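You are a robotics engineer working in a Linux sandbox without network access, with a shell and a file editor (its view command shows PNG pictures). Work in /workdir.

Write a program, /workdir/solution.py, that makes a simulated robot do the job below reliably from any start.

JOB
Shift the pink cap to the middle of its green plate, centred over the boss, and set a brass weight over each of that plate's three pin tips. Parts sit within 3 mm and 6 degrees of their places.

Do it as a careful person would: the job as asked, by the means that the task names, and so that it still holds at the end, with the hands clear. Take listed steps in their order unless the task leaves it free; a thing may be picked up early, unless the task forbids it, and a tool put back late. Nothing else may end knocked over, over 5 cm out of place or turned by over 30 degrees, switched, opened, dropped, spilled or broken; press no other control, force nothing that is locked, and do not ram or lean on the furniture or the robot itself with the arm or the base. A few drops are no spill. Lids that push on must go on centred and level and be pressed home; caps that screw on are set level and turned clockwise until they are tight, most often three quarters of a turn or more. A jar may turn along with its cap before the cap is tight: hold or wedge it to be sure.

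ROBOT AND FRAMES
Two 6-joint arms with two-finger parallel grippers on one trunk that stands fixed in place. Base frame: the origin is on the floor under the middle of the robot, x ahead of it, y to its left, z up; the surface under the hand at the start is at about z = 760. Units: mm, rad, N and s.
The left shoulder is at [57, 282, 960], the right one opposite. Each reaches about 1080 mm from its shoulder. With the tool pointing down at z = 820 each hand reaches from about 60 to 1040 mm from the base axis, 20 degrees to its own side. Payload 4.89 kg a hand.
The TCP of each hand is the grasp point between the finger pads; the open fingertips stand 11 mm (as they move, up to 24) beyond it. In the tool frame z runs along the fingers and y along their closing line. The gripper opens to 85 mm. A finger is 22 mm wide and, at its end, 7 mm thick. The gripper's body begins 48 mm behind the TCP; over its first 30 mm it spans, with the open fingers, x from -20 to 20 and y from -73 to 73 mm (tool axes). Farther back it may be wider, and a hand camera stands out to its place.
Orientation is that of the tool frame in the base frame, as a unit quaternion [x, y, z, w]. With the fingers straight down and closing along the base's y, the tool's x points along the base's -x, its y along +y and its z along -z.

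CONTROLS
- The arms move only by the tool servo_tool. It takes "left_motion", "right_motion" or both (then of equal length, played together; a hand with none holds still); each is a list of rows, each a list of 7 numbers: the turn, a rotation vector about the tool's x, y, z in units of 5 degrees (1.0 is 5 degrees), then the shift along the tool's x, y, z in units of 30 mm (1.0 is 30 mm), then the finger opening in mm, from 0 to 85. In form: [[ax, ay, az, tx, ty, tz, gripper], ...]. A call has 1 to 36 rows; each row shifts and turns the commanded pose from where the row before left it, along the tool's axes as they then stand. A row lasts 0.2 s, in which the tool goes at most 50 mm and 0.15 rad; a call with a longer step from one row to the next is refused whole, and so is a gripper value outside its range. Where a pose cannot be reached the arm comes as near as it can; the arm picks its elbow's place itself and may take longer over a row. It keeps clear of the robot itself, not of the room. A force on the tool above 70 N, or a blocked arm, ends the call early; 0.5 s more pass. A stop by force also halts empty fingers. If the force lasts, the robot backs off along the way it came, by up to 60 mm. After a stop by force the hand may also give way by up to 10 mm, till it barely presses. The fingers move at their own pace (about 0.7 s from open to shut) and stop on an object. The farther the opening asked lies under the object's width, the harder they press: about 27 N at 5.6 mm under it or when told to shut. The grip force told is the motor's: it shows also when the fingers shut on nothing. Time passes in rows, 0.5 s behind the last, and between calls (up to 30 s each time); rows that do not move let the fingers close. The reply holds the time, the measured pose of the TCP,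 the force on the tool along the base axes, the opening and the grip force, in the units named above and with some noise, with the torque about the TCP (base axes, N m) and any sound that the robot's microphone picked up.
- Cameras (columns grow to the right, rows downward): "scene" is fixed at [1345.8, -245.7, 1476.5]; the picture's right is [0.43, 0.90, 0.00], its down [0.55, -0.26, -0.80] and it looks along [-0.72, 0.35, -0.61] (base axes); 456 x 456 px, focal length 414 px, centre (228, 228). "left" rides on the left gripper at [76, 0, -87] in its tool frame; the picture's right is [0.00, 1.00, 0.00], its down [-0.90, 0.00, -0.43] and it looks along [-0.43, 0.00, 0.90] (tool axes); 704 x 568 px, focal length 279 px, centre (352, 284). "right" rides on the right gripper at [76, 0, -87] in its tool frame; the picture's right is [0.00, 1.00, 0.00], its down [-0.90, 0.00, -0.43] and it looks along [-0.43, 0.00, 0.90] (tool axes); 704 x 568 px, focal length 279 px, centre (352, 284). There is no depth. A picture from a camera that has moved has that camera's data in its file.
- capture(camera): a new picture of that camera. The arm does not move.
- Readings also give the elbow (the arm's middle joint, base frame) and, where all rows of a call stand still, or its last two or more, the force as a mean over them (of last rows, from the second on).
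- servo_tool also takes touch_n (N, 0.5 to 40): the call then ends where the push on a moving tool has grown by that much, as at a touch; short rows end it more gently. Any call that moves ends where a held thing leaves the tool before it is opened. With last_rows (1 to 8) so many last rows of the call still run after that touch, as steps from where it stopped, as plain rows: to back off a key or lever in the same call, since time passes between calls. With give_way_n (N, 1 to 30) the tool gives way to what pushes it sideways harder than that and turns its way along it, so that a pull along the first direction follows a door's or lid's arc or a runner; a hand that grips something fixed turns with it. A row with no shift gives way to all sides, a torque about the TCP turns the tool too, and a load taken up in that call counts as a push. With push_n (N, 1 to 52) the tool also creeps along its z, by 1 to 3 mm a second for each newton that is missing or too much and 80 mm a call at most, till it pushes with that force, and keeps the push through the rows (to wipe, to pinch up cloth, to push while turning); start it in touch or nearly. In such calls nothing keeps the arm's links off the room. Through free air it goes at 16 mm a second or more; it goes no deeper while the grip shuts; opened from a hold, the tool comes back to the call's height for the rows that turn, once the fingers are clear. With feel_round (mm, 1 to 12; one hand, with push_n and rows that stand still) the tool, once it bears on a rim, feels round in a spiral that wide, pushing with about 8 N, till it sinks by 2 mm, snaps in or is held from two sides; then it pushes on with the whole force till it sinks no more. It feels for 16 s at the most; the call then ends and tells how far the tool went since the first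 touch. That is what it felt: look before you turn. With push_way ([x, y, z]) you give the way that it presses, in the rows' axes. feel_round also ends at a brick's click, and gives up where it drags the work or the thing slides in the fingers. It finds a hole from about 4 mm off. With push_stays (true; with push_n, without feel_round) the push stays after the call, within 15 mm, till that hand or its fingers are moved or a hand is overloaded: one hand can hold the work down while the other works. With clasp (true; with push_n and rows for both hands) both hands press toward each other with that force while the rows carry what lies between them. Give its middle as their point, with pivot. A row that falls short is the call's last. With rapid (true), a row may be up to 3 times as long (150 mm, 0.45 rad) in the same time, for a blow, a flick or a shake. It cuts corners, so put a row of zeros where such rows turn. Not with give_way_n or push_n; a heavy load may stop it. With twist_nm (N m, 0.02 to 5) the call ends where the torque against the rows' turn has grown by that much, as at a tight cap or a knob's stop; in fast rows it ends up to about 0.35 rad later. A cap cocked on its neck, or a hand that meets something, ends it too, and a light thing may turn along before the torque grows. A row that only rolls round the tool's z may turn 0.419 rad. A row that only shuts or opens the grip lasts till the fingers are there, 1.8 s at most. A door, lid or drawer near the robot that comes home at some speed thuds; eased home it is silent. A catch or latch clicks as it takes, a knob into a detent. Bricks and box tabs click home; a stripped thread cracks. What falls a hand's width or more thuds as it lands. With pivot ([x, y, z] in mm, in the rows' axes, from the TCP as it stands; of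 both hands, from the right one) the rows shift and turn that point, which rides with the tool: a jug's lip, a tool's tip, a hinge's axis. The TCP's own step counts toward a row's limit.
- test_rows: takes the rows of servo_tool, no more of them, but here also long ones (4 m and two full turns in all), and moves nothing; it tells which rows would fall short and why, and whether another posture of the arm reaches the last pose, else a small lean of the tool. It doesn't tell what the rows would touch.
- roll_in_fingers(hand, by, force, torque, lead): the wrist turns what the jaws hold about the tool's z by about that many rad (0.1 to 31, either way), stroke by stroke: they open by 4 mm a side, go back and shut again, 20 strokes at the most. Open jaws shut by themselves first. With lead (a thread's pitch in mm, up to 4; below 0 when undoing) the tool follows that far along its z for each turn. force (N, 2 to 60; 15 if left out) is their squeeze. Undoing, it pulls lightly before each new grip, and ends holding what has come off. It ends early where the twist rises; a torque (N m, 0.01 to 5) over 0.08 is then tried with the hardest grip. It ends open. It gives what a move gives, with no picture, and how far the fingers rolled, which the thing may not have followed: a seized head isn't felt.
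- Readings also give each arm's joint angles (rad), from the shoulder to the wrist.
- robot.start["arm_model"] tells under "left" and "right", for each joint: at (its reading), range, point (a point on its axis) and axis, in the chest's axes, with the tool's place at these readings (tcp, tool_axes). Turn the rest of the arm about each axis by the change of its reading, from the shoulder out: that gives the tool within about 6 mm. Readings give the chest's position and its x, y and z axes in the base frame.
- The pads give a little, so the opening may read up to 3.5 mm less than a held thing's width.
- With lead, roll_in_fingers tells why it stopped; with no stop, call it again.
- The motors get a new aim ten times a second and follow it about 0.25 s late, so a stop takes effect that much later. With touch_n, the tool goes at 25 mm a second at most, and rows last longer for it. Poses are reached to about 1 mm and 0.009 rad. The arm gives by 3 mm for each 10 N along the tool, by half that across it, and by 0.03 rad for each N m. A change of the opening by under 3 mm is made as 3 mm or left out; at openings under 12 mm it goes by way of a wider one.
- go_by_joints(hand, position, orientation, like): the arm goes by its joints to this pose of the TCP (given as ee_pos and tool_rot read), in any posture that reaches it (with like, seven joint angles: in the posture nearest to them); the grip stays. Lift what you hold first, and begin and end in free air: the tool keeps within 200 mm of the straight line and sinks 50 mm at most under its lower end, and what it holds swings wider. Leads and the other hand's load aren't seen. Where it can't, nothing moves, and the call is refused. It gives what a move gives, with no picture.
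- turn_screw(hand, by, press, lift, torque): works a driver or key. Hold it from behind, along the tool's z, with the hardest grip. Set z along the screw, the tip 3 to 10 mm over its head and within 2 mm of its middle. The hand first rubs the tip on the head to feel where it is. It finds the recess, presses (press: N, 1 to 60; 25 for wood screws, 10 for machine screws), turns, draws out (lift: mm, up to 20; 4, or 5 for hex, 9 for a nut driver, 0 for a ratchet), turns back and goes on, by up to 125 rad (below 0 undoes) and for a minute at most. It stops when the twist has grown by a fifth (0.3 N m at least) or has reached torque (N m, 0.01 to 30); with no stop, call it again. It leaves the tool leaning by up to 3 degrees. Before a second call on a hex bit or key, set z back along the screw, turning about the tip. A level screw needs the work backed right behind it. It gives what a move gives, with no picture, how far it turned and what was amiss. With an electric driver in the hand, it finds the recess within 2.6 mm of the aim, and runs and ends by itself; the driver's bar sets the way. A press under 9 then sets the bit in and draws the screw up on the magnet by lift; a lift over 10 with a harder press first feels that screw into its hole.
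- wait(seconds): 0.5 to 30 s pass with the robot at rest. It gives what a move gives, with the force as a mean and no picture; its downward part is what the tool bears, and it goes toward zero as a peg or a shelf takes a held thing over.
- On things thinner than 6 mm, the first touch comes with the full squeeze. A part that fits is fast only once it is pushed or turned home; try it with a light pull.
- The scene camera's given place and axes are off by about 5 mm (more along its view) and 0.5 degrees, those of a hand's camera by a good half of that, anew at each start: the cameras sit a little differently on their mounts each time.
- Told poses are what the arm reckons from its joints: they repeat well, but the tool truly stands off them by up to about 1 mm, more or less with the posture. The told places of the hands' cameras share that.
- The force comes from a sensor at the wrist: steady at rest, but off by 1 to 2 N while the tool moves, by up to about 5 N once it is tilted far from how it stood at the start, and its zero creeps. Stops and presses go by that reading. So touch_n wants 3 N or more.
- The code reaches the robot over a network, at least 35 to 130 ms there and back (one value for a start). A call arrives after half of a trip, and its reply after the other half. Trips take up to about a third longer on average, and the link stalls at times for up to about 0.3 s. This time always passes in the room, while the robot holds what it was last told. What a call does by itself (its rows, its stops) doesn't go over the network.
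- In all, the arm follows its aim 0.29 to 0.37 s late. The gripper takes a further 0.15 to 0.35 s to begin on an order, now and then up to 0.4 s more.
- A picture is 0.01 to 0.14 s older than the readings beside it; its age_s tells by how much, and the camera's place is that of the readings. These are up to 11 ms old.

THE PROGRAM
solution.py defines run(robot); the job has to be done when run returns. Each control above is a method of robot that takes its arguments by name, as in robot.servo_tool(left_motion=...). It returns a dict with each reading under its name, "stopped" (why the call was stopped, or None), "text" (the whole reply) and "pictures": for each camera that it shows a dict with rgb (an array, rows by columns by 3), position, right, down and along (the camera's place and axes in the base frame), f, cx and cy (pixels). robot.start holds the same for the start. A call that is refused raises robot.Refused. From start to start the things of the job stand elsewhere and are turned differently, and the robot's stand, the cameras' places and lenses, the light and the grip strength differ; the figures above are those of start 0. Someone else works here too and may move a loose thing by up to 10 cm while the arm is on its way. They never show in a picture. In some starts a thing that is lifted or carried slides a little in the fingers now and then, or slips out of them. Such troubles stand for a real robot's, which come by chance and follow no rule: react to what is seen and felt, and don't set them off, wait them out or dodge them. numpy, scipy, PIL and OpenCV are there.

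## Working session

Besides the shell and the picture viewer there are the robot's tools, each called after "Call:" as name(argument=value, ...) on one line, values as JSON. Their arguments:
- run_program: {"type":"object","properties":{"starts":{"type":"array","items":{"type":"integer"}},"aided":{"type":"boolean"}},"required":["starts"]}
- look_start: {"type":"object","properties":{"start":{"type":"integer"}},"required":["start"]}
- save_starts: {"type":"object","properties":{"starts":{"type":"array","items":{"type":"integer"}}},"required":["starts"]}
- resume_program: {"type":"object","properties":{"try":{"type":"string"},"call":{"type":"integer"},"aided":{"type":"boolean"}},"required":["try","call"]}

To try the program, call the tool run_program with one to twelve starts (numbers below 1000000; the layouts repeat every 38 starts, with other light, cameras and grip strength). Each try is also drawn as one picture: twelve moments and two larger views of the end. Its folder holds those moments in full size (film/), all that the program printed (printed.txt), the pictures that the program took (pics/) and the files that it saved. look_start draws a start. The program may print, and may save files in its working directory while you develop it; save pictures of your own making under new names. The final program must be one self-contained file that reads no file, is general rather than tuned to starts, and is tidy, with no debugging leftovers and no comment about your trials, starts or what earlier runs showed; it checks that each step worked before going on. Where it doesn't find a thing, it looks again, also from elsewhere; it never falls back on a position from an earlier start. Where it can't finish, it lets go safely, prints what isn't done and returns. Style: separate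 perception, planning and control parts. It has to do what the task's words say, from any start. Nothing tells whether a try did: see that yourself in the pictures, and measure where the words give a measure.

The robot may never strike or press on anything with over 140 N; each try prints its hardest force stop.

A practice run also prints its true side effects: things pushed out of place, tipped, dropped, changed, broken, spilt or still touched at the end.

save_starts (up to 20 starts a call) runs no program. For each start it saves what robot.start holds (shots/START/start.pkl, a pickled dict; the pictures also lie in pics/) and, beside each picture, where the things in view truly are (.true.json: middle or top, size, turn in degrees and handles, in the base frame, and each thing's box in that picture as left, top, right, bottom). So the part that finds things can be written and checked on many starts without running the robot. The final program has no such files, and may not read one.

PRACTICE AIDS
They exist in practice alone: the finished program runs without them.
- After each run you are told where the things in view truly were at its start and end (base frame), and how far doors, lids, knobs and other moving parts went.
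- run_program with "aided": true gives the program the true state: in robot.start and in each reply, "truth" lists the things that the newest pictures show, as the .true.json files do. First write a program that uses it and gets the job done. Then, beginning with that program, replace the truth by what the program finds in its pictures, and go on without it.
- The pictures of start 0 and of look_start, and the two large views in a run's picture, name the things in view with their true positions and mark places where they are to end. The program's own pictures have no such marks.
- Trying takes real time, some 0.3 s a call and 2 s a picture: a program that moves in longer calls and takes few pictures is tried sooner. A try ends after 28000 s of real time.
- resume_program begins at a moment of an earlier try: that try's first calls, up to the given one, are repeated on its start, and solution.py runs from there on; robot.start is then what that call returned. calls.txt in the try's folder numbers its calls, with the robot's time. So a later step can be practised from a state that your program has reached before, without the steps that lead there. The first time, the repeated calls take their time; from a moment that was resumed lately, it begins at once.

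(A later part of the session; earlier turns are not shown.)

View /tmp/a.png

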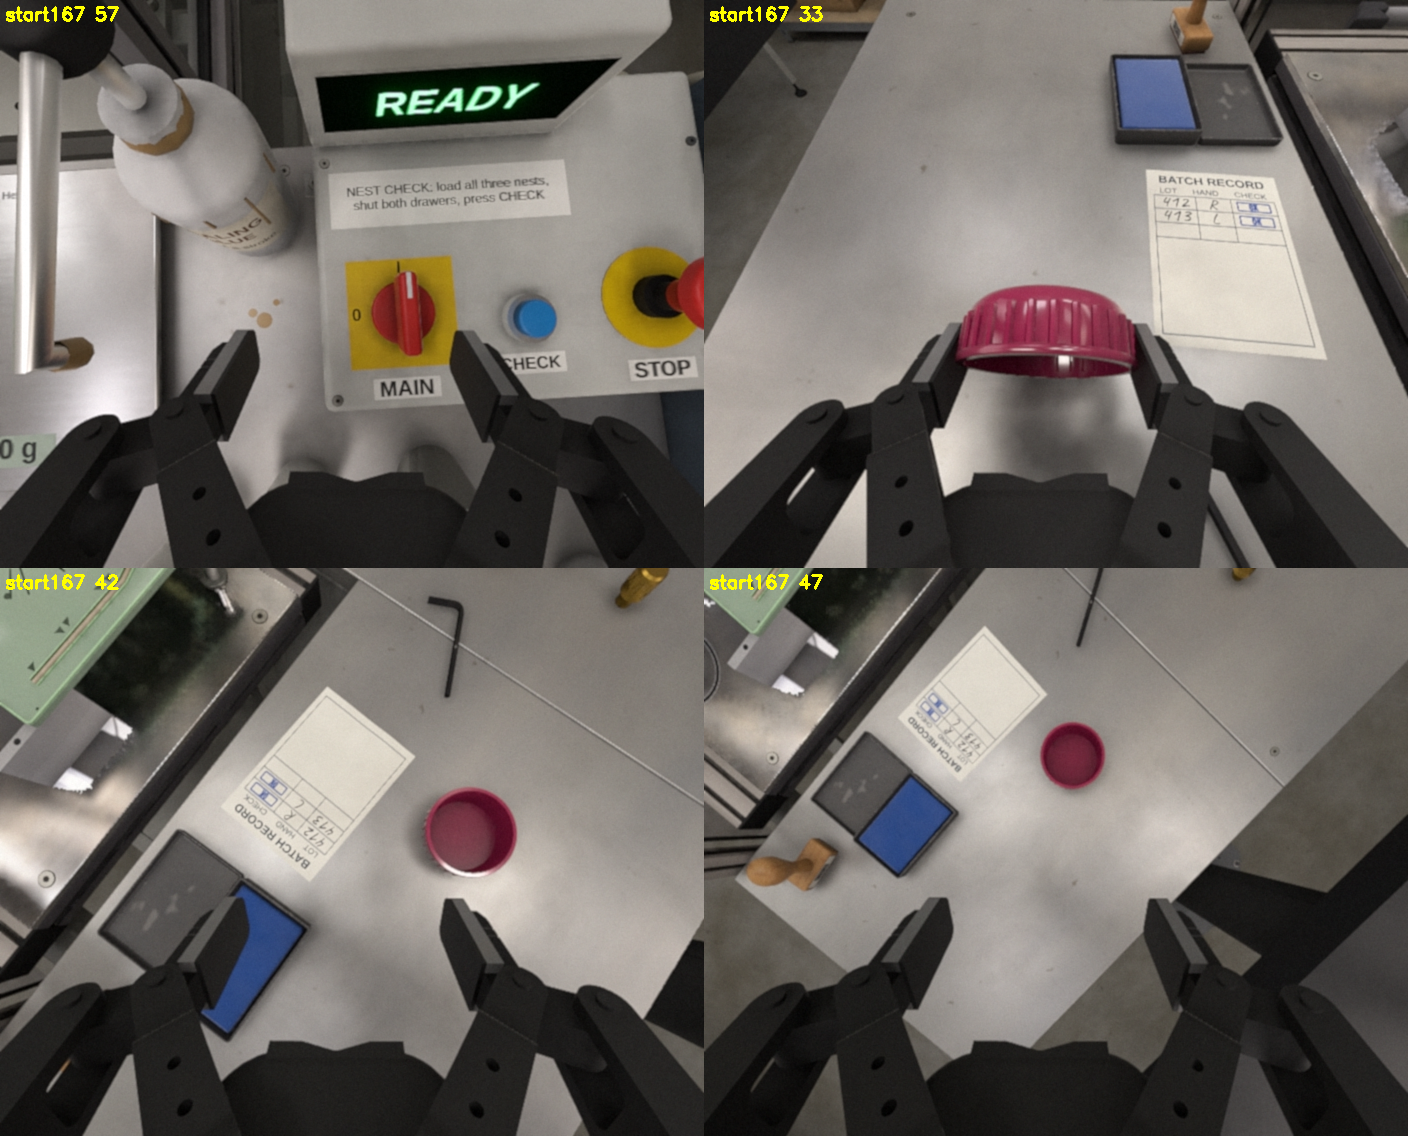

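View /tmp/b.png

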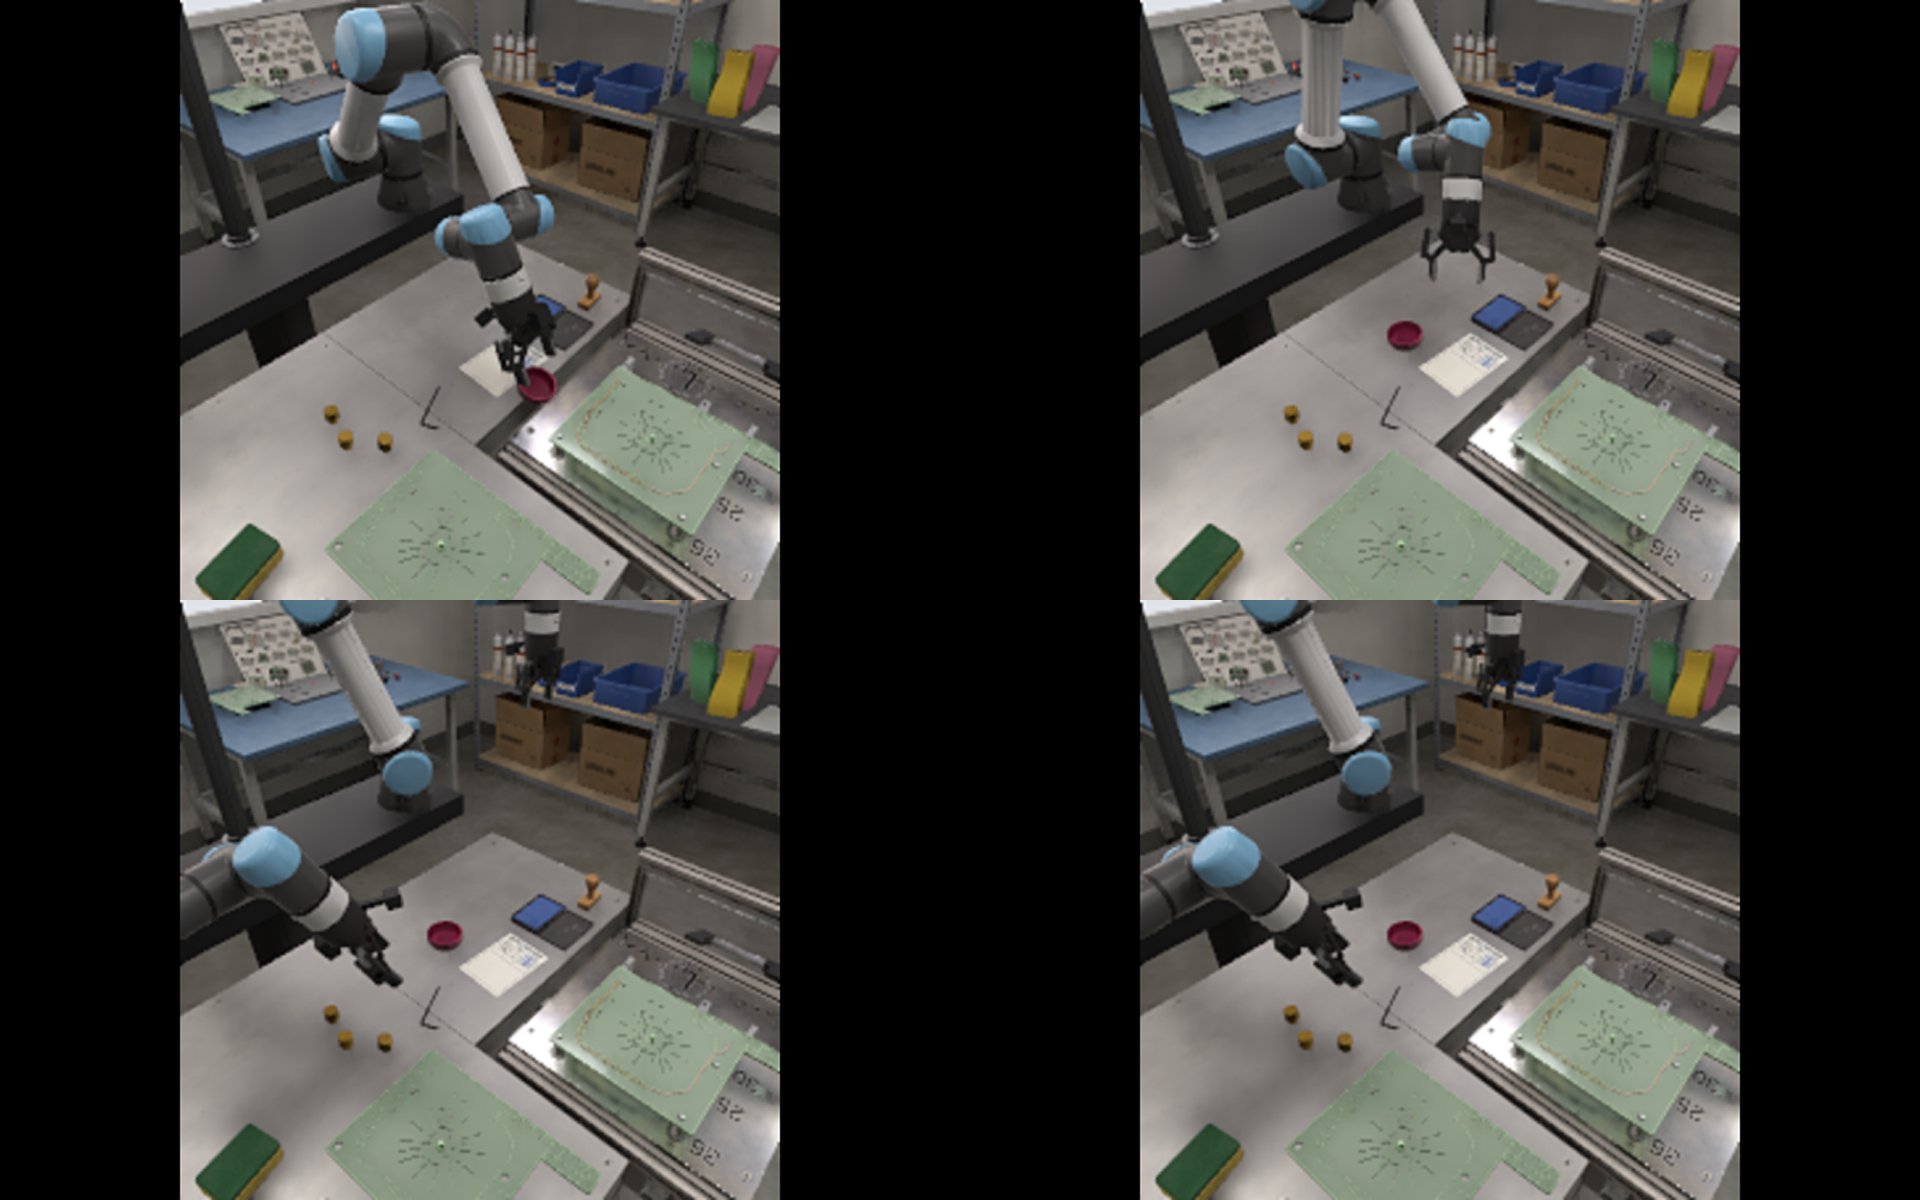

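```bash
cd /workdir; wc -l src/*.py; cat src/a_head.py src/b_perception.py
```

```text
  129 src/a_head.py
  466 src/b_perception.py
  257 src/c_planning.py
  223 src/d_control.py
  291 src/e_job.py
 1366 total
"""Centre the pink cap over the boss of its green plate and set a brass weight over each pin tip.

Units are mm, rad, N and s; places are in the base frame unless said otherwise.
The parts of the program: geometry, perception, planning, control, and the job itself.
"""
from collections import Counter, namedtuple
from contextlib import contextmanager

import cv2
import numpy as np
from scipy.ndimage import gaussian_filter1d
from scipy.spatial.transform import Rotation

BENCH_Z = 760.0
UP = np.array([0.0, 0.0, 1.0])
DEG = np.pi / 180


class Trouble(Exception):
    """A step did not work out."""


@contextmanager
def reporting():
    """Tells of a step that does not work out, and goes on after it."""
    try:
        yield
    except Trouble as trouble:
        print(f"Trouble: {trouble}.")


# ======================================================================================
# Geometry
# ======================================================================================

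def norm(v):
    return float(np.linalg.norm(v))


def unit(v):
    return np.asarray(v, float) / norm(v)


def cross(a, b):
    return np.array([a[1] * b[2] - a[2] * b[1], a[2] * b[0] - a[0] * b[2], a[0] * b[1] - a[1] * b[0]])


def apart(a, b):
    """The horizontal distance between two places."""
    return norm((a - b)[:2])


def is_new(place, others, distance=25.0):
    return all(apart(place, other) > distance for other in others)


def angle(a, b):
    return float(np.arccos(np.clip(unit(a) @ unit(b), -1, 1)))


def level(azimuth):
    """The horizontal unit vector with this azimuth."""
    return np.stack([np.cos(azimuth), np.sin(azimuth), 0.0 * azimuth], -1)


def rotation(vector):
    return cv2.Rodrigues(np.asarray(vector, float))[0]


def rotation_vector(matrix):
    return Rotation.from_matrix(matrix).as_rotvec()


class Pose:
    """A rigid placement: the origin p and the axes as the columns of R."""

    def __init__(self, p=(0, 0, 0), R=np.eye(3)):
        self.p, self.R = np.asarray(p, float), R

    @classmethod
    def along(cls, p, axis):
        """A pose with its z along the axis and its y horizontal."""
        z = unit(axis)
        y = unit(cross(UP, z)) if abs(z[2]) < 1 - 1e-9 else np.array([0.0, 1.0, 0.0])
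        return cls(p, np.column_stack([cross(y, z), y, z]))

    @property
    def axis(self):
        return self.R[..., 2]

    def __matmul__(self, other):
        return Pose(self.p + self.R @ other.p, self.R @ other.R)

    def inverse(self):
        return Pose(-self.p @ self.R, self.R.T)

    def place(self, points):
        """From this pose's frame into the outer one."""
        return np.asarray(points) @ self.R.T + self.p

    def local(self, points):
        """From the outer frame into this pose's."""
        return (np.asarray(points) - self.p) @ self.R

    def shifted(self, shift):
        return Pose(self.p + shift, self.R)

    def nudged(self, step):
        """Shifted by step[:3] and turned by step[3:], both along its own axes."""
        return self @ Pose(step[:3], rotation(step[3:]))

    def spun(self, turn):
        return self @ Pose(R=rotation(UP * turn))

    def flipped(self):
        return self @ Pose(R=np.diag([-1.0, 1.0, -1.0]))

    def step_to(self, other):
        """The step for which nudged() gives the other pose."""
        return np.r_[self.local(other.p), rotation_vector(self.R.T @ other.R)]


def leaning(p, azimuth, lean):
    """A tool pose with the camera on the side of the azimuth and the fingers leaning that way."""
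    ahead = level(azimuth)
    x, z = ahead * np.cos(lean) + UP * np.sin(lean), ahead * np.sin(lean) - UP * np.cos(lean)
    return Pose(p, np.column_stack([x, cross(z, x), z]))


# ======================================================================================
# Perception
# ======================================================================================

class Camera:
    """How a camera truly sits, as a correction to its told pose."""

    def __init__(self):
        self.correction = Pose()


class View:
    """One picture, with its camera's geometry and the colour cues drawn from it."""

    def __init__(self, picture, camera):
        self.camera, self.f = camera, picture["f"]
        self.middle = np.array([picture["cx"], picture["cy"]]) - 0.5
        axes = np.column_stack([picture[k] for k in ("right", "down", "along")])
        self.told = Pose(picture["position"], Rotation.from_matrix(axes).as_matrix())
        rgb = cv2.GaussianBlur(np.asarray(picture["rgb"], np.float32), (0, 0), 0.5)
        self.size = np.array(rgb.shape[1::-1])
        logs = np.log(rgb + 8)
        lit = logs[..., 0] > np.median(logs[..., 0])
        cast = np.median(logs[lit] - logs[lit].mean(1, keepdims=True), axis=0)
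        red, green, blue = np.moveaxis(logs - np.clip(cast, -0.05, 0.05), -1, 0)
        self.maps = {
            "light": logs.mean(-1),
            "rgb": rgb,
            "warm": red - green,
            "green": green - (red + blue) / 2,
            "pink": np.minimum(red - green - 0.26, 0.45 * (red - green) - (green - blue) - 0.08),
            "brass": np.minimum(green - blue - 0.3, 2 * np.minimum(
                red - green + 0.04, 0.85 * (green - blue) - (red - green))),
        }

    @property
    def pose(self):
        return self.told @ self.camera.correction

    def project(self, points, pose=None):
        q = (pose or self.pose).local(points)
        return q[..., :2] / np.maximum(q[..., 2:], 1.0) * self.f + self.middle

    def ray(self, pixel):
        return unit(self.pose.R @ np.r_[(pixel - self.middle) / self.f, 1.0])

    def on_level(self, pixel, z):
        """Where the pixel's ray comes down to this height, or None."""
        ray, origin = self.ray(pixel), self.pose.p
        return origin + ray * (z - origin[2]) / ray[2] if ray[2] < -0.2 and origin[2] > z else None

    def shows(self, pixels):
        return ((pixels > 1) & (pixels < self.size - 2)).all(-1)

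    def sample(self, name, pixels):
        """A colour cue at a two-dimensional array of pixels."""
        return cv2.remap(self.maps[name], pixels.astype(np.float32), None, cv2.INTER_LINEAR,
                         borderMode=cv2.BORDER_REPLICATE)

    def blobs(self, name):
        """Middle and area of each patch of this colour."""
        mask = cv2.morphologyEx((self.maps[name] > 0).astype(np.uint8), cv2.MORPH_OPEN, np.ones((3, 3)))
        _, _, stats, middles = cv2.connectedComponentsWithStats(mask)
        return list(zip(middles[1:], stats[1:, cv2.CC_STAT_AREA]))


def robust_step(misfit, offset, spread, scale):
    """One reweighted Gauss-Newton step for misfit(step), in pixels, with a prior.

    The parameters stand off their prior by offset, and the prior has the given spread.
    """
    r = misfit(np.zeros(len(spread)))
    slopes = np.column_stack([(misfit(e) - r) / 1e-4 for e in np.eye(len(spread)) * 1e-4])
    weights = 1 / (1 + (r / scale) ** 2) ** 2
    normal = slopes.T @ (slopes * weights[:, None]) + np.diag(1 / spread ** 2)
    return -np.linalg.solve(normal, slopes.T @ (weights * r) + offset / spread ** 2)


# ---- The plate -----------------------------------------------------------------------

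class Plate:
    """The glued plate. Its frame has the origin at the foot of the boss and x toward the tab.

    It rides on a drawer that runs along its y; pull tells how far that is out.
    """

    HEIGHT = BENCH_Z + 42.0
    PINS = np.array([[96.9, -93.4, 0.0], [96.9, 23.9, 0.0], [-114.8, -93.1, 0.0]])
    PIN_HEIGHT = 5.0
    SLOT, GLUE, EDGE, HOLE = range(4)
    LINES = {
        SLOT: [(-60.4, -0.2, -28.4, 0.1), (-52.5, -30.1, -31.1, -17.5), (-41.9, -42.7, -23.1, -22.3),
               (-29.0, -52.2, -15.5, -27.5), (0.1, -59.8, 0.1, -29.4), (31.1, -52.1, 16.3, -26.9),
               (43.5, -42.5, 24.8, -23.8), (51.1, -29.7, 30.7, -17.2), (29.4, -0.6, 60.2, 0.2),
               (23.0, 12.6, 53.4, 30.6), (22.4, 22.4, 33.3, 33.3), (25.1, 41.3, 30.0, 51.4),
               (0.0, 44.2, -0.5, 60.2), (-15.6, 28.5, -29.8, 52.5), (-24.3, 23.1, -38.6, 38.6),
               (-21.6, 12.6, -51.1, 31.1)],
        GLUE: [(-105.0, 81.6, -105.4, -19.4), (-104.7, -23.8, -91.6, -72.4), (-77.6, -84.3, 27.0, -83.4),
               (31.0, -82.6, 56.3, -77.1), (69.8, -66.1, 82.8, -50.2), (84.8, -45.8, 86.7, 45.6),
               (97.2, 53.8, 97.3, 76.6)],
        EDGE: [(-126.7, 106.6, -127.2, -103.4), (-119.0, -109.2, 113.0, -110.0),
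               (119.4, -103.4, 119.6, 72.6), (113.0, 114.3, -119.0, 114.4)],
    }
    LINE_HEIGHT = {SLOT: 0.7, GLUE: 1.2, EDGE: 1.7}

    def __init__(self, pose, pull=0.0):
        self.pose, self.pull = pose, pull
        marks = []
        for kind, lines in self.LINES.items():
            z = self.LINE_HEIGHT[kind]
            for x0, y0, x1, y1 in lines:
                a, b = np.array([x0, y0, z]), np.array([x1, y1, z])
                count = int(norm(b - a) / (6 if kind == self.EDGE else 3))
                marks += [(p, unit(cross(b - a, UP)), kind) for p in np.linspace(a, b, count)]
        for pin in self.PINS:
            marks += [(pin + 4.6 * level(a) + 0.7 * UP, level(a), self.HOLE) for a in np.arange(16) * np.pi / 8]
        self.points, self.normals, self.kinds = (np.array(column) for column in zip(*marks))

    def pulled(self, pull):
        """The plate as it stands with the drawer so far out."""
        return Plate(self.pose @ Pose((0.0, pull - self.pull, 0.0)), pull)

    @classmethod
    def search(cls, view, near):
        """The best match for slots and glue bead within 300 mm of a place, or None."""
        cell, span, half = 1.5, 290, 84
        steps = np.arange(-span, span + 1) * cell
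        grid = np.stack(np.meshgrid(near[0] + steps, near[1] + steps, [cls.HEIGHT], indexing="ij"), -1)[:, :, 0]
        pixels = view.project(grid)
        green = (cv2.medianBlur(view.sample("green", pixels), 5) > 0.05).astype(np.uint8)
        green = cv2.morphologyEx(green, cv2.MORPH_CLOSE, np.ones((9, 9))) * view.shows(pixels)
        dark = cv2.morphologyEx(view.sample("light", pixels), cv2.MORPH_BLACKHAT, np.ones((5, 5)))
        tan = cv2.morphologyEx(view.sample("warm", pixels), cv2.MORPH_TOPHAT, np.ones((7, 7)))
        cues = {cls.SLOT: cv2.GaussianBlur(np.minimum(dark / 0.3, 1) * green, (0, 0), 1.2),
                cls.GLUE: cv2.GaussianBlur(np.minimum(tan / 0.15, 1) * green, (0, 0), 1.2)}
        model, matches = cls(Pose()), []
        for yaw in np.arange(-20, 20.1, 2.5) * DEG:
            score = 0.0
            for kind, cue in cues.items():
                cells = np.rint(Pose().spun(yaw).place(model.points[model.kinds == kind]) / cell).astype(int)
                cells = cells[(abs(cells) <= half).all(1)] + half
                pattern = np.zeros((2 * half + 1,) * 2, np.float32)
                pattern[cells[:, 0], cells[:, 1]] = 1 / len(cells)
                score += cv2.filter2D(cue, -1, pattern - cv2.GaussianBlur(pattern, (0, 0), 4))
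            score = score[half:-half, half:-half]
            i, j = np.unravel_index(score.argmax(), score.shape)
            matches.append((score[i, j], Pose(grid[i + half, j + half]).spun(yaw)))
        model.pose = max(matches, key=lambda match: match[0])[1]
        model.pose = model.fit([view], spread=8.0, turn=3 * DEG)[0]
        found = model.kinds[model.agreeing(view, model.pose, 1.5)]
        return model if len(found) >= 130 and (found == cls.GLUE).sum() >= 50 else None

    def trace(self, view, pose, reach):
        """Looks across each mark for its line: which marks were found, and at which pixels."""
        step, rim = 0.25, 12
        across = np.arange(-int(reach / step) - rim, int(reach / step) + rim + 1) * step
        pixels = view.project(pose.place(self.points[:, None] + across[:, None] * self.normals[:, None]))
        light, warm, green = (view.sample(name, pixels) for name in ("light", "warm", "green"))

        def slope(signal, width, order):
            return gaussian_filter1d(signal, width / step, order=order) * (width / step) ** order

        response = np.choose(self.kinds[:, None], [
            slope(light, 0.8, 2), -6 * slope(warm, 1.2, 2), -5 * slope(green, 0.6, 1), 2 * slope(light, 0.8, 2)])
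        i, j = np.arange(len(self.kinds)), response[:, rim:-rim].argmax(1) + rim
        before, peak, after = response[i, j - 1], response[i, j], response[i, j + 1]
        offset = across[j] + step * np.clip((before - after) / (2 * (before - 2 * peak + after) - 1e-9), -1, 1)
        inner, outer = j - rim + 2, j + rim - 2
        found = (peak > 0.07) & (peak >= before) & (peak >= after) & view.shows(pixels).all(1)
        found &= np.minimum(light[i, inner], light[i, outer]) > light.max(1) - 1.1
        found &= (green[i, inner] > 0.04) | (self.kinds == self.HOLE)
        found &= (green[i, outer] > 0.04) | (self.kinds == self.EDGE)
        sight = pose.local(view.pose.p) - self.points
        facing = (sight * self.normals).sum(1) / sight[:, 2]
        found &= np.choose(self.kinds, [True, True, facing < 0.3, facing > -0.2])
        return found, view.project(pose.place(self.points + offset[:, None] * self.normals))

    def _misfit(self, view, camera_pose, pose, found, pixels):
        """How far, in pixels, the traced lines lie beside the model's."""
        points, normals = self.points[found], self.normals[found]
        at = view.project(pose.place(points), camera_pose)
        way = view.project(pose.place(points + np.cross(normals, UP)), camera_pose) - at
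        gap = pixels[found] - at
        return (gap[:, 0] * way[:, 1] - gap[:, 1] * way[:, 0]) / np.linalg.norm(way, axis=1)

    def agreeing(self, view, pose, tolerance):
        """Which marks the view shows where this pose puts them."""
        found, pixels = self.trace(view, pose, 2.5)
        found[found] = abs(self._misfit(view, view.pose, pose, found, pixels)) < tolerance
        return found

    def fit(self, views, spread, turn, calibrate=None):
        """The pose that suits the views, and how many marks agree with it.

        With calibrate, the mount of that camera is fitted too, and corrected.
        """
        pose = self.pose
        spreads = np.r_[spread, spread, 1.0 if calibrate else spread, 1e-6, 1e-6, turn]
        if calibrate:
            spreads = np.r_[spreads, [4.0] * 3, [0.3 * DEG] * 3]
        for reach in (7, 4, 2.5, 2) if spread > 3 or calibrate else (3.5, 2.5, 2):
            traced = [(view, *self.trace(view, pose, reach)) for view in views]

            def misfit(step):
                return np.concatenate([
                    self._misfit(view, view.pose.nudged(step[6:]) if view.camera is calibrate else view.pose,
                                 pose.nudged(step[:6]), found, pixels) for view, found, pixels in traced])

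            for scale in (2 * reach, reach, reach / 1.5):
                offset = self.pose.step_to(pose)
                if calibrate:
                    offset = np.r_[offset, Pose().step_to(calibrate.correction)]
                step = robust_step(misfit, offset, spreads, scale)
                pose = pose.nudged(step[:6])
                if calibrate:
                    calibrate.correction = calibrate.correction.nudged(step[6:])
        return pose, sum(int(self.agreeing(view, pose, 1.0).sum()) for view in views)

    def seen_in(self, *views):
        """The pose as these close views have it, so that the errors of arm and camera cancel."""
        pose, agreeing = self.fit(views, spread=0.5, turn=0.1 * DEG)
        return pose if agreeing >= 40 else self.pose


# ---- The cap and the weights ---------------------------------------------------------

Sighting = namedtuple("Sighting", "pose score")


class Part:
    """A turned part, known by its colour and outline. Its frame is at its middle, z to its top."""

    FLOORS = (BENCH_Z, Plate.HEIGHT)
    RESTING_BONUS = 0.06

    def __init__(self, name, colour, pieces, flank, opening):
        """Each piece is convex and given as rings (z, radius); the flank is the span of z to grip."""
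        self.name, self.colour, self.flank, self.opening = name, colour, flank, opening
        circle = level(np.arange(40) * np.pi / 20)
        self.pieces = [np.concatenate([circle * r + UP * z for z, r in rings]) for rings in pieces]
        self.points = np.concatenate(self.pieces)
        self.radius, self.half_height = self.points[:, 0].max(), self.points[:, 2].max()

    def foot(self, pose):
        """The height of its lowest point."""
        return pose.place(self.points)[:, 2].min()

    def resting(self, place, axis, floor):
        pose = Pose.along(place, axis)
        return pose.shifted(UP * (floor - self.foot(pose)))

    def outline(self, view, pose, count=72):
        """Points of the part that lie on its outline in the view, and the outline's normals."""
        flat = [view.project(pose.place(piece)).astype(np.float32) for piece in self.pieces]
        orders = [cv2.convexHull(pixels, returnPoints=False).ravel() for pixels in flat]
        hulls = [pixels[order] for pixels, order in zip(flat, orders)]
        spacing = max(cv2.arcLength(hull, True) for hull in hulls) / count
        points, normals = [], []
        for piece, order, hull in zip(self.pieces, orders, hulls):
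            sides = np.roll(hull, -1, 0) - hull
            lengths = np.linalg.norm(sides, axis=1) + 1e-9
            ends = np.cumsum(lengths)
            at = np.arange(0, ends[-1], spacing + 1e-6)
            k = np.searchsorted(ends, at)
            share = (1 - (ends[k] - at) / lengths[k])[:, None]
            pixels = hull[k] + sides[k] * share
            free = np.array([all(other is hull or cv2.pointPolygonTest(other, pixel, True) < -0.5
                                 for other in hulls) for pixel in pixels.tolist()])
            points.append((piece[order[k]] * (1 - share) + piece[np.roll(order, -1)[k]] * share)[free])
            normals.append((sides[k, ::-1] * [1, -1] / lengths[k, None])[free])
        return np.concatenate(points), np.concatenate(normals)

    def edges(self, view, pixels, normals, reach):
        """How far along each normal the part's colour ends; NaN where it doesn't within reach."""
        if not len(pixels):
            return np.zeros(0)
        step, rim = 0.5, 5
        across = np.arange(-int(reach / step) - rim, int(reach / step) + rim + 1) * step
        lines = pixels[:, None] + across[:, None] * normals[:, None]
        inside = view.sample(self.colour, lines) > 0
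        ends = inside[:, :-2 * rim] & inside[:, rim:-rim] & ~inside[:, rim + 1:1 - rim] & ~inside[:, 2 * rim:]
        i, j = np.arange(len(lines)), np.where(ends, abs(across[rim:-rim]), np.inf).argmin(1) + rim
        ramp = view.sample("rgb", lines[i[:, None], j[:, None] + np.arange(-rim, rim + 1)])
        ramp -= ramp[:, -2:].mean(1, keepdims=True)
        contrast = ramp[:, :2].mean(1, keepdims=True)
        cover = np.clip((ramp * contrast).sum(2) / ((contrast ** 2).sum(2) + 1e-6), 0, 1)
        gaps = across[j] + step * (cover.sum(1) - rim - 0.5)
        return np.where(ends.any(1) & view.shows(lines[i, j]), gaps, np.nan)

    def support(self, view, pose):
        """How well the view bears out the outline, from 0 to 1."""
        points, normals = self.outline(view, pose)
        gaps = self.edges(view, view.project(pose.place(points)), normals, 4)
        tolerance = 0.9 + 0.4 * view.f / norm(pose.p - view.pose.p)
        return float(np.nansum(np.exp(-0.5 * (gaps / tolerance) ** 2)) / max(len(gaps), 1))

    def fit(self, views, guess, spread, turn, reach=5.0):
        """The pose near the guess whose outline suits the views, with its support.

        Spread and turn tell how far the guess may be off, along and about its own axes;
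        reach is how far from its outline an edge is sought.
        """
        pose, spreads = guess, np.r_[np.broadcast_to(spread, 3), np.broadcast_to(turn, 2), 0.0] + 1e-6
        for share in (1, 1, 0.6, 0.4, 0.25, 0.15, 0.1):
            traced, scales = [], []
            for view in views:
                span = max(reach * share * view.f / norm(pose.p - view.pose.p), 2.5)
                points, normals = self.outline(view, pose)
                pixels = view.project(pose.place(points))
                gaps = self.edges(view, pixels, normals, span)
                found = np.isfinite(gaps)
                wanted = (pixels * normals).sum(1) + gaps
                traced.append((view, view.pose, points[found], normals[found], wanted[found]))
                scales += [0.7 * span] * found.sum()

            def misfit(step):
                moved = pose.nudged(step)
                return np.concatenate([(view.project(moved.place(points), eye) * normals).sum(1) - wanted
                                       for view, eye, points, normals, wanted in traced])

            for _ in range(2):
                pose = pose.nudged(robust_step(misfit, guess.step_to(pose), spreads, np.array(scales)))
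        supports = sorted(self.support(view, pose) for view in views)
        return Sighting(pose, float(np.mean(supports[len(supports) // 3:])))

    def fit_resting(self, views, guess, reach=5.0):
        """A fit in which the part keeps the guess's height and tilt."""
        if abs(guess.axis[2]) > 0.5:
            return self.fit(views, guess, (10.0, 10.0, 0.2), 0.002, reach)
        return self.fit(views, Pose.along(guess.p, guess.axis), (0.2, 10.0, 10.0), (0.5, 0.002), reach)

    def likeness(self, views, pose):
        """What the inside of the outline says for this pose, to be added to its support."""
        return 0.0

    def identify(self, views, place):
        """How the part near a place lies. Resting on a known floor counts as likelier."""
        def judged(sighting, bonus=0.0):
            return Sighting(sighting.pose, sighting.score + bonus + self.likeness(views, sighting.pose))

        reach = 0.7 * self.radius
        axes = [UP, -UP] + [level(a) + UP * rise for rise in (-1, 0, 1) for a in np.arange(6) * np.pi / 3]
        rough = max((self.fit(views, Pose.along(place, axis), 10.0, 0.5, reach) for axis in axes),
                    key=lambda sighting: sighting.score).pose
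        options = [judged(self.fit(views, pose, 10.0, 0.5)) for pose in (rough, rough.flipped())]
        sideways = level(np.arctan2(rough.axis[1], rough.axis[0]))
        for floor in self.FLOORS:
            for axis in UP, -UP, sideways, -sideways:
                guess = self.resting(rough.p, axis, floor)
                if abs(guess.p[2] - rough.p[2]) < 16:
                    bonus = self.RESTING_BONUS + 0.04 * (axis is UP)
                    options.append(judged(self.fit_resting(views, guess, reach), bonus))
        return max(options, key=lambda sighting: sighting.score)

    def places(self, views):
        """Where the views show a patch of the part's colour and size, the best agreed first."""
        heights = np.arange(BENCH_Z, Plate.HEIGHT + 45, 4.0)
        patches = [[pixel for pixel, area in view.blobs(self.colour) if self._has_size(view, pixel, area)]
                   for view in views]
        rays = [(view.pose.p, np.array([view.ray(pixel) for pixel in pixels]))
                for view, pixels in zip(views, patches) if pixels]

        def agreement(place):
            misses = [np.linalg.norm(np.cross(ways, place - eye), axis=1).min() for eye, ways in rays]
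            return sum(1 / (1 + (miss / self.radius) ** 2) for miss in misses) - 5e-4 * abs(place[2] - BENCH_Z - 15)

        ranked = sorted((max((view.on_level(pixel, z) for z in heights), key=agreement)
                         for view, pixels in zip(views, patches) for pixel in pixels), key=agreement, reverse=True)
        places = []
        for place in ranked:
            if all(apart(place, other) > 1.6 * self.radius for other in places):
                places.append(place)
        return places

    def _has_size(self, view, pixel, area):
        place = view.on_level(pixel, BENCH_Z + 30)
        if place is None:
            return False
        return 0.2 < area / cv2.contourArea(cv2.convexHull(view.project(place + self.points).astype(np.float32))) < 2.6

    def fills(self, view, pose):
        """The share of the part's picture that has its colour or is lost in glare."""
        pixels = view.project(pose.place(np.stack([self.points * share for share in (0.3, 0.55, 0.8)])))
        return float(((view.sample(self.colour, pixels) > -0.05) | (view.sample("rgb", pixels).min(-1) > 190)).mean())

    def follow(self, view, guess, beside, upward):
        """The exact pose in a close view, for a guess that may be off by about so much."""
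        return self.fit([view], guess, max(beside, upward), 0.02 * upward).pose


class Cap(Part):
    """The cap. Seen from its open end, the rim is brighter than the hollow within."""

    def likeness(self, views, pose):
        circle = level(np.arange(48) * np.pi / 24)
        rings = np.stack([circle * r - UP * self.half_height for r in (33.6, 29.5)])
        contrasts = []
        for view in views:
            if unit(pose.p - view.pose.p) @ pose.axis > 0.3:
                rim, hollow = np.log(view.sample("rgb", view.project(pose.place(rings)))[..., 0] + 8)
                contrasts.append(np.median(rim - hollow))
        return float(np.clip(np.mean(contrasts) - 0.12, -0.15, 0.15)) if contrasts else 0.0


class Weight(Part):
    """A weight. From close by its side mirrors the room, so there it is known by its creases."""

    RESTING_BONUS = 0.15
    CREASES = [(15.0, 10.8, (90, 45)), (13.5, 12.0, (45, 0)), (-6.3, 12.0, (0, -90))]

    def likeness(self, views, pose):
        """Wood has nearly the hue of brass, but is paler."""
        inside = pose.place(self.points[None] * 0.5)
        richest = max(np.percentile(view.sample(self.colour, view.project(inside)), 75) for view in views)
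        return float(np.clip(richest - 0.25, -0.2, 0.0))

    def creases(self, view, pose):
        """Points on the creases in sight, and the normals of the creases in the picture.

        A crease is a ring (z, radius) between two faces whose normals rise by the given degrees.
        """
        circle, eye = level(np.arange(60) * np.pi / 30), pose.local(view.pose.p)
        points, ways = [], []
        for z, radius, rises in self.CREASES:
            ring = circle * radius + UP * z
            facing = [((circle * np.cos(rise * DEG) + UP * np.sin(rise * DEG)) * (eye - ring)).sum(1) for rise in rises]
            in_sight = np.max(facing, 0) > 5
            points.append(ring[in_sight])
            ways.append(np.cross(UP, circle[in_sight]))
        points, ways = np.concatenate(points), np.concatenate(ways)
        along = view.project(pose.place(points + 0.1 * ways)) - view.project(pose.place(points))
        return pose.place(points), along[:, ::-1] * [1, -1] / np.linalg.norm(along, axis=1, keepdims=True)

    def follow(self, view, guess, beside, upward):
        points, normals = self.creases(view, guess)
        step, reach, pixels = 0.25, 80, view.project(points)
        lines = view.sample("rgb", pixels[:, None] + step * np.arange(-reach, reach + 1)[:, None] * normals[:, None])
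        slope = np.linalg.norm(gaussian_filter1d(lines, 0.5 / step, axis=1, order=1), axis=2) / step
        contrast = slope / (gaussian_filter1d(lines.max(2), 1.5 / step, axis=1) + 25)
        strength = contrast / (contrast + 0.13)
        spread, best = np.array([beside, beside, upward]), np.zeros(3)
        cube = np.stack(np.meshgrid(*[np.linspace(-1, 1, 13)] * 3), -1).reshape(-1, 3)
        for share in 3.0, 0.6, 0.15:
            shifts = best + cube * spread * share
            across = ((view.project(points + shifts[:, None]) - pixels) * normals).sum(-1)
            at = np.clip(np.rint(across / step).astype(int) + reach, 0, 2 * reach)
            scores = strength[np.arange(len(points)), at].mean(1) - 0.007 * ((shifts / spread) ** 2).sum(1)
            best = shifts[scores.argmax()]
        return guess.shifted(best)


CAP = Cap("cap", "pink", flank=(-11.0, 4.0), opening=85.0,
          pieces=[[(-13.0, 35.0), (-12.0, 36.4), (2.0, 35.3), (7.0, 34.6), (11.0, 32.5), (13.0, 29.0)]])
WEIGHT = Weight("weight", "brass", flank=(-4.5, 13.5), opening=46.0,
                pieces=[[(-6.0, 11.0), (-5.0, 11.9), (13.7, 11.9), (15.0, 10.8)], [(-15.0, 7.2), (-6.0, 7.2)]])


def is_bare(view, spot, half_size=(50.0, 130.0)):
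    """Whether the view shows plain, empty bench all round a spot."""
    xs, ys = (np.arange(-half, half + 1, 2.0) for half in half_size)
    pixels = view.project(spot + np.stack(np.meshgrid(xs, ys, [0.0]), -1)[:, :, 0])
    light = cv2.medianBlur(view.sample("light", pixels), 5)
    steps = cv2.morphologyEx(light, cv2.MORPH_GRADIENT, np.ones((3, 3)))
    return bool(view.shows(pixels).all() and (steps > 0.15).sum() < 12)
```

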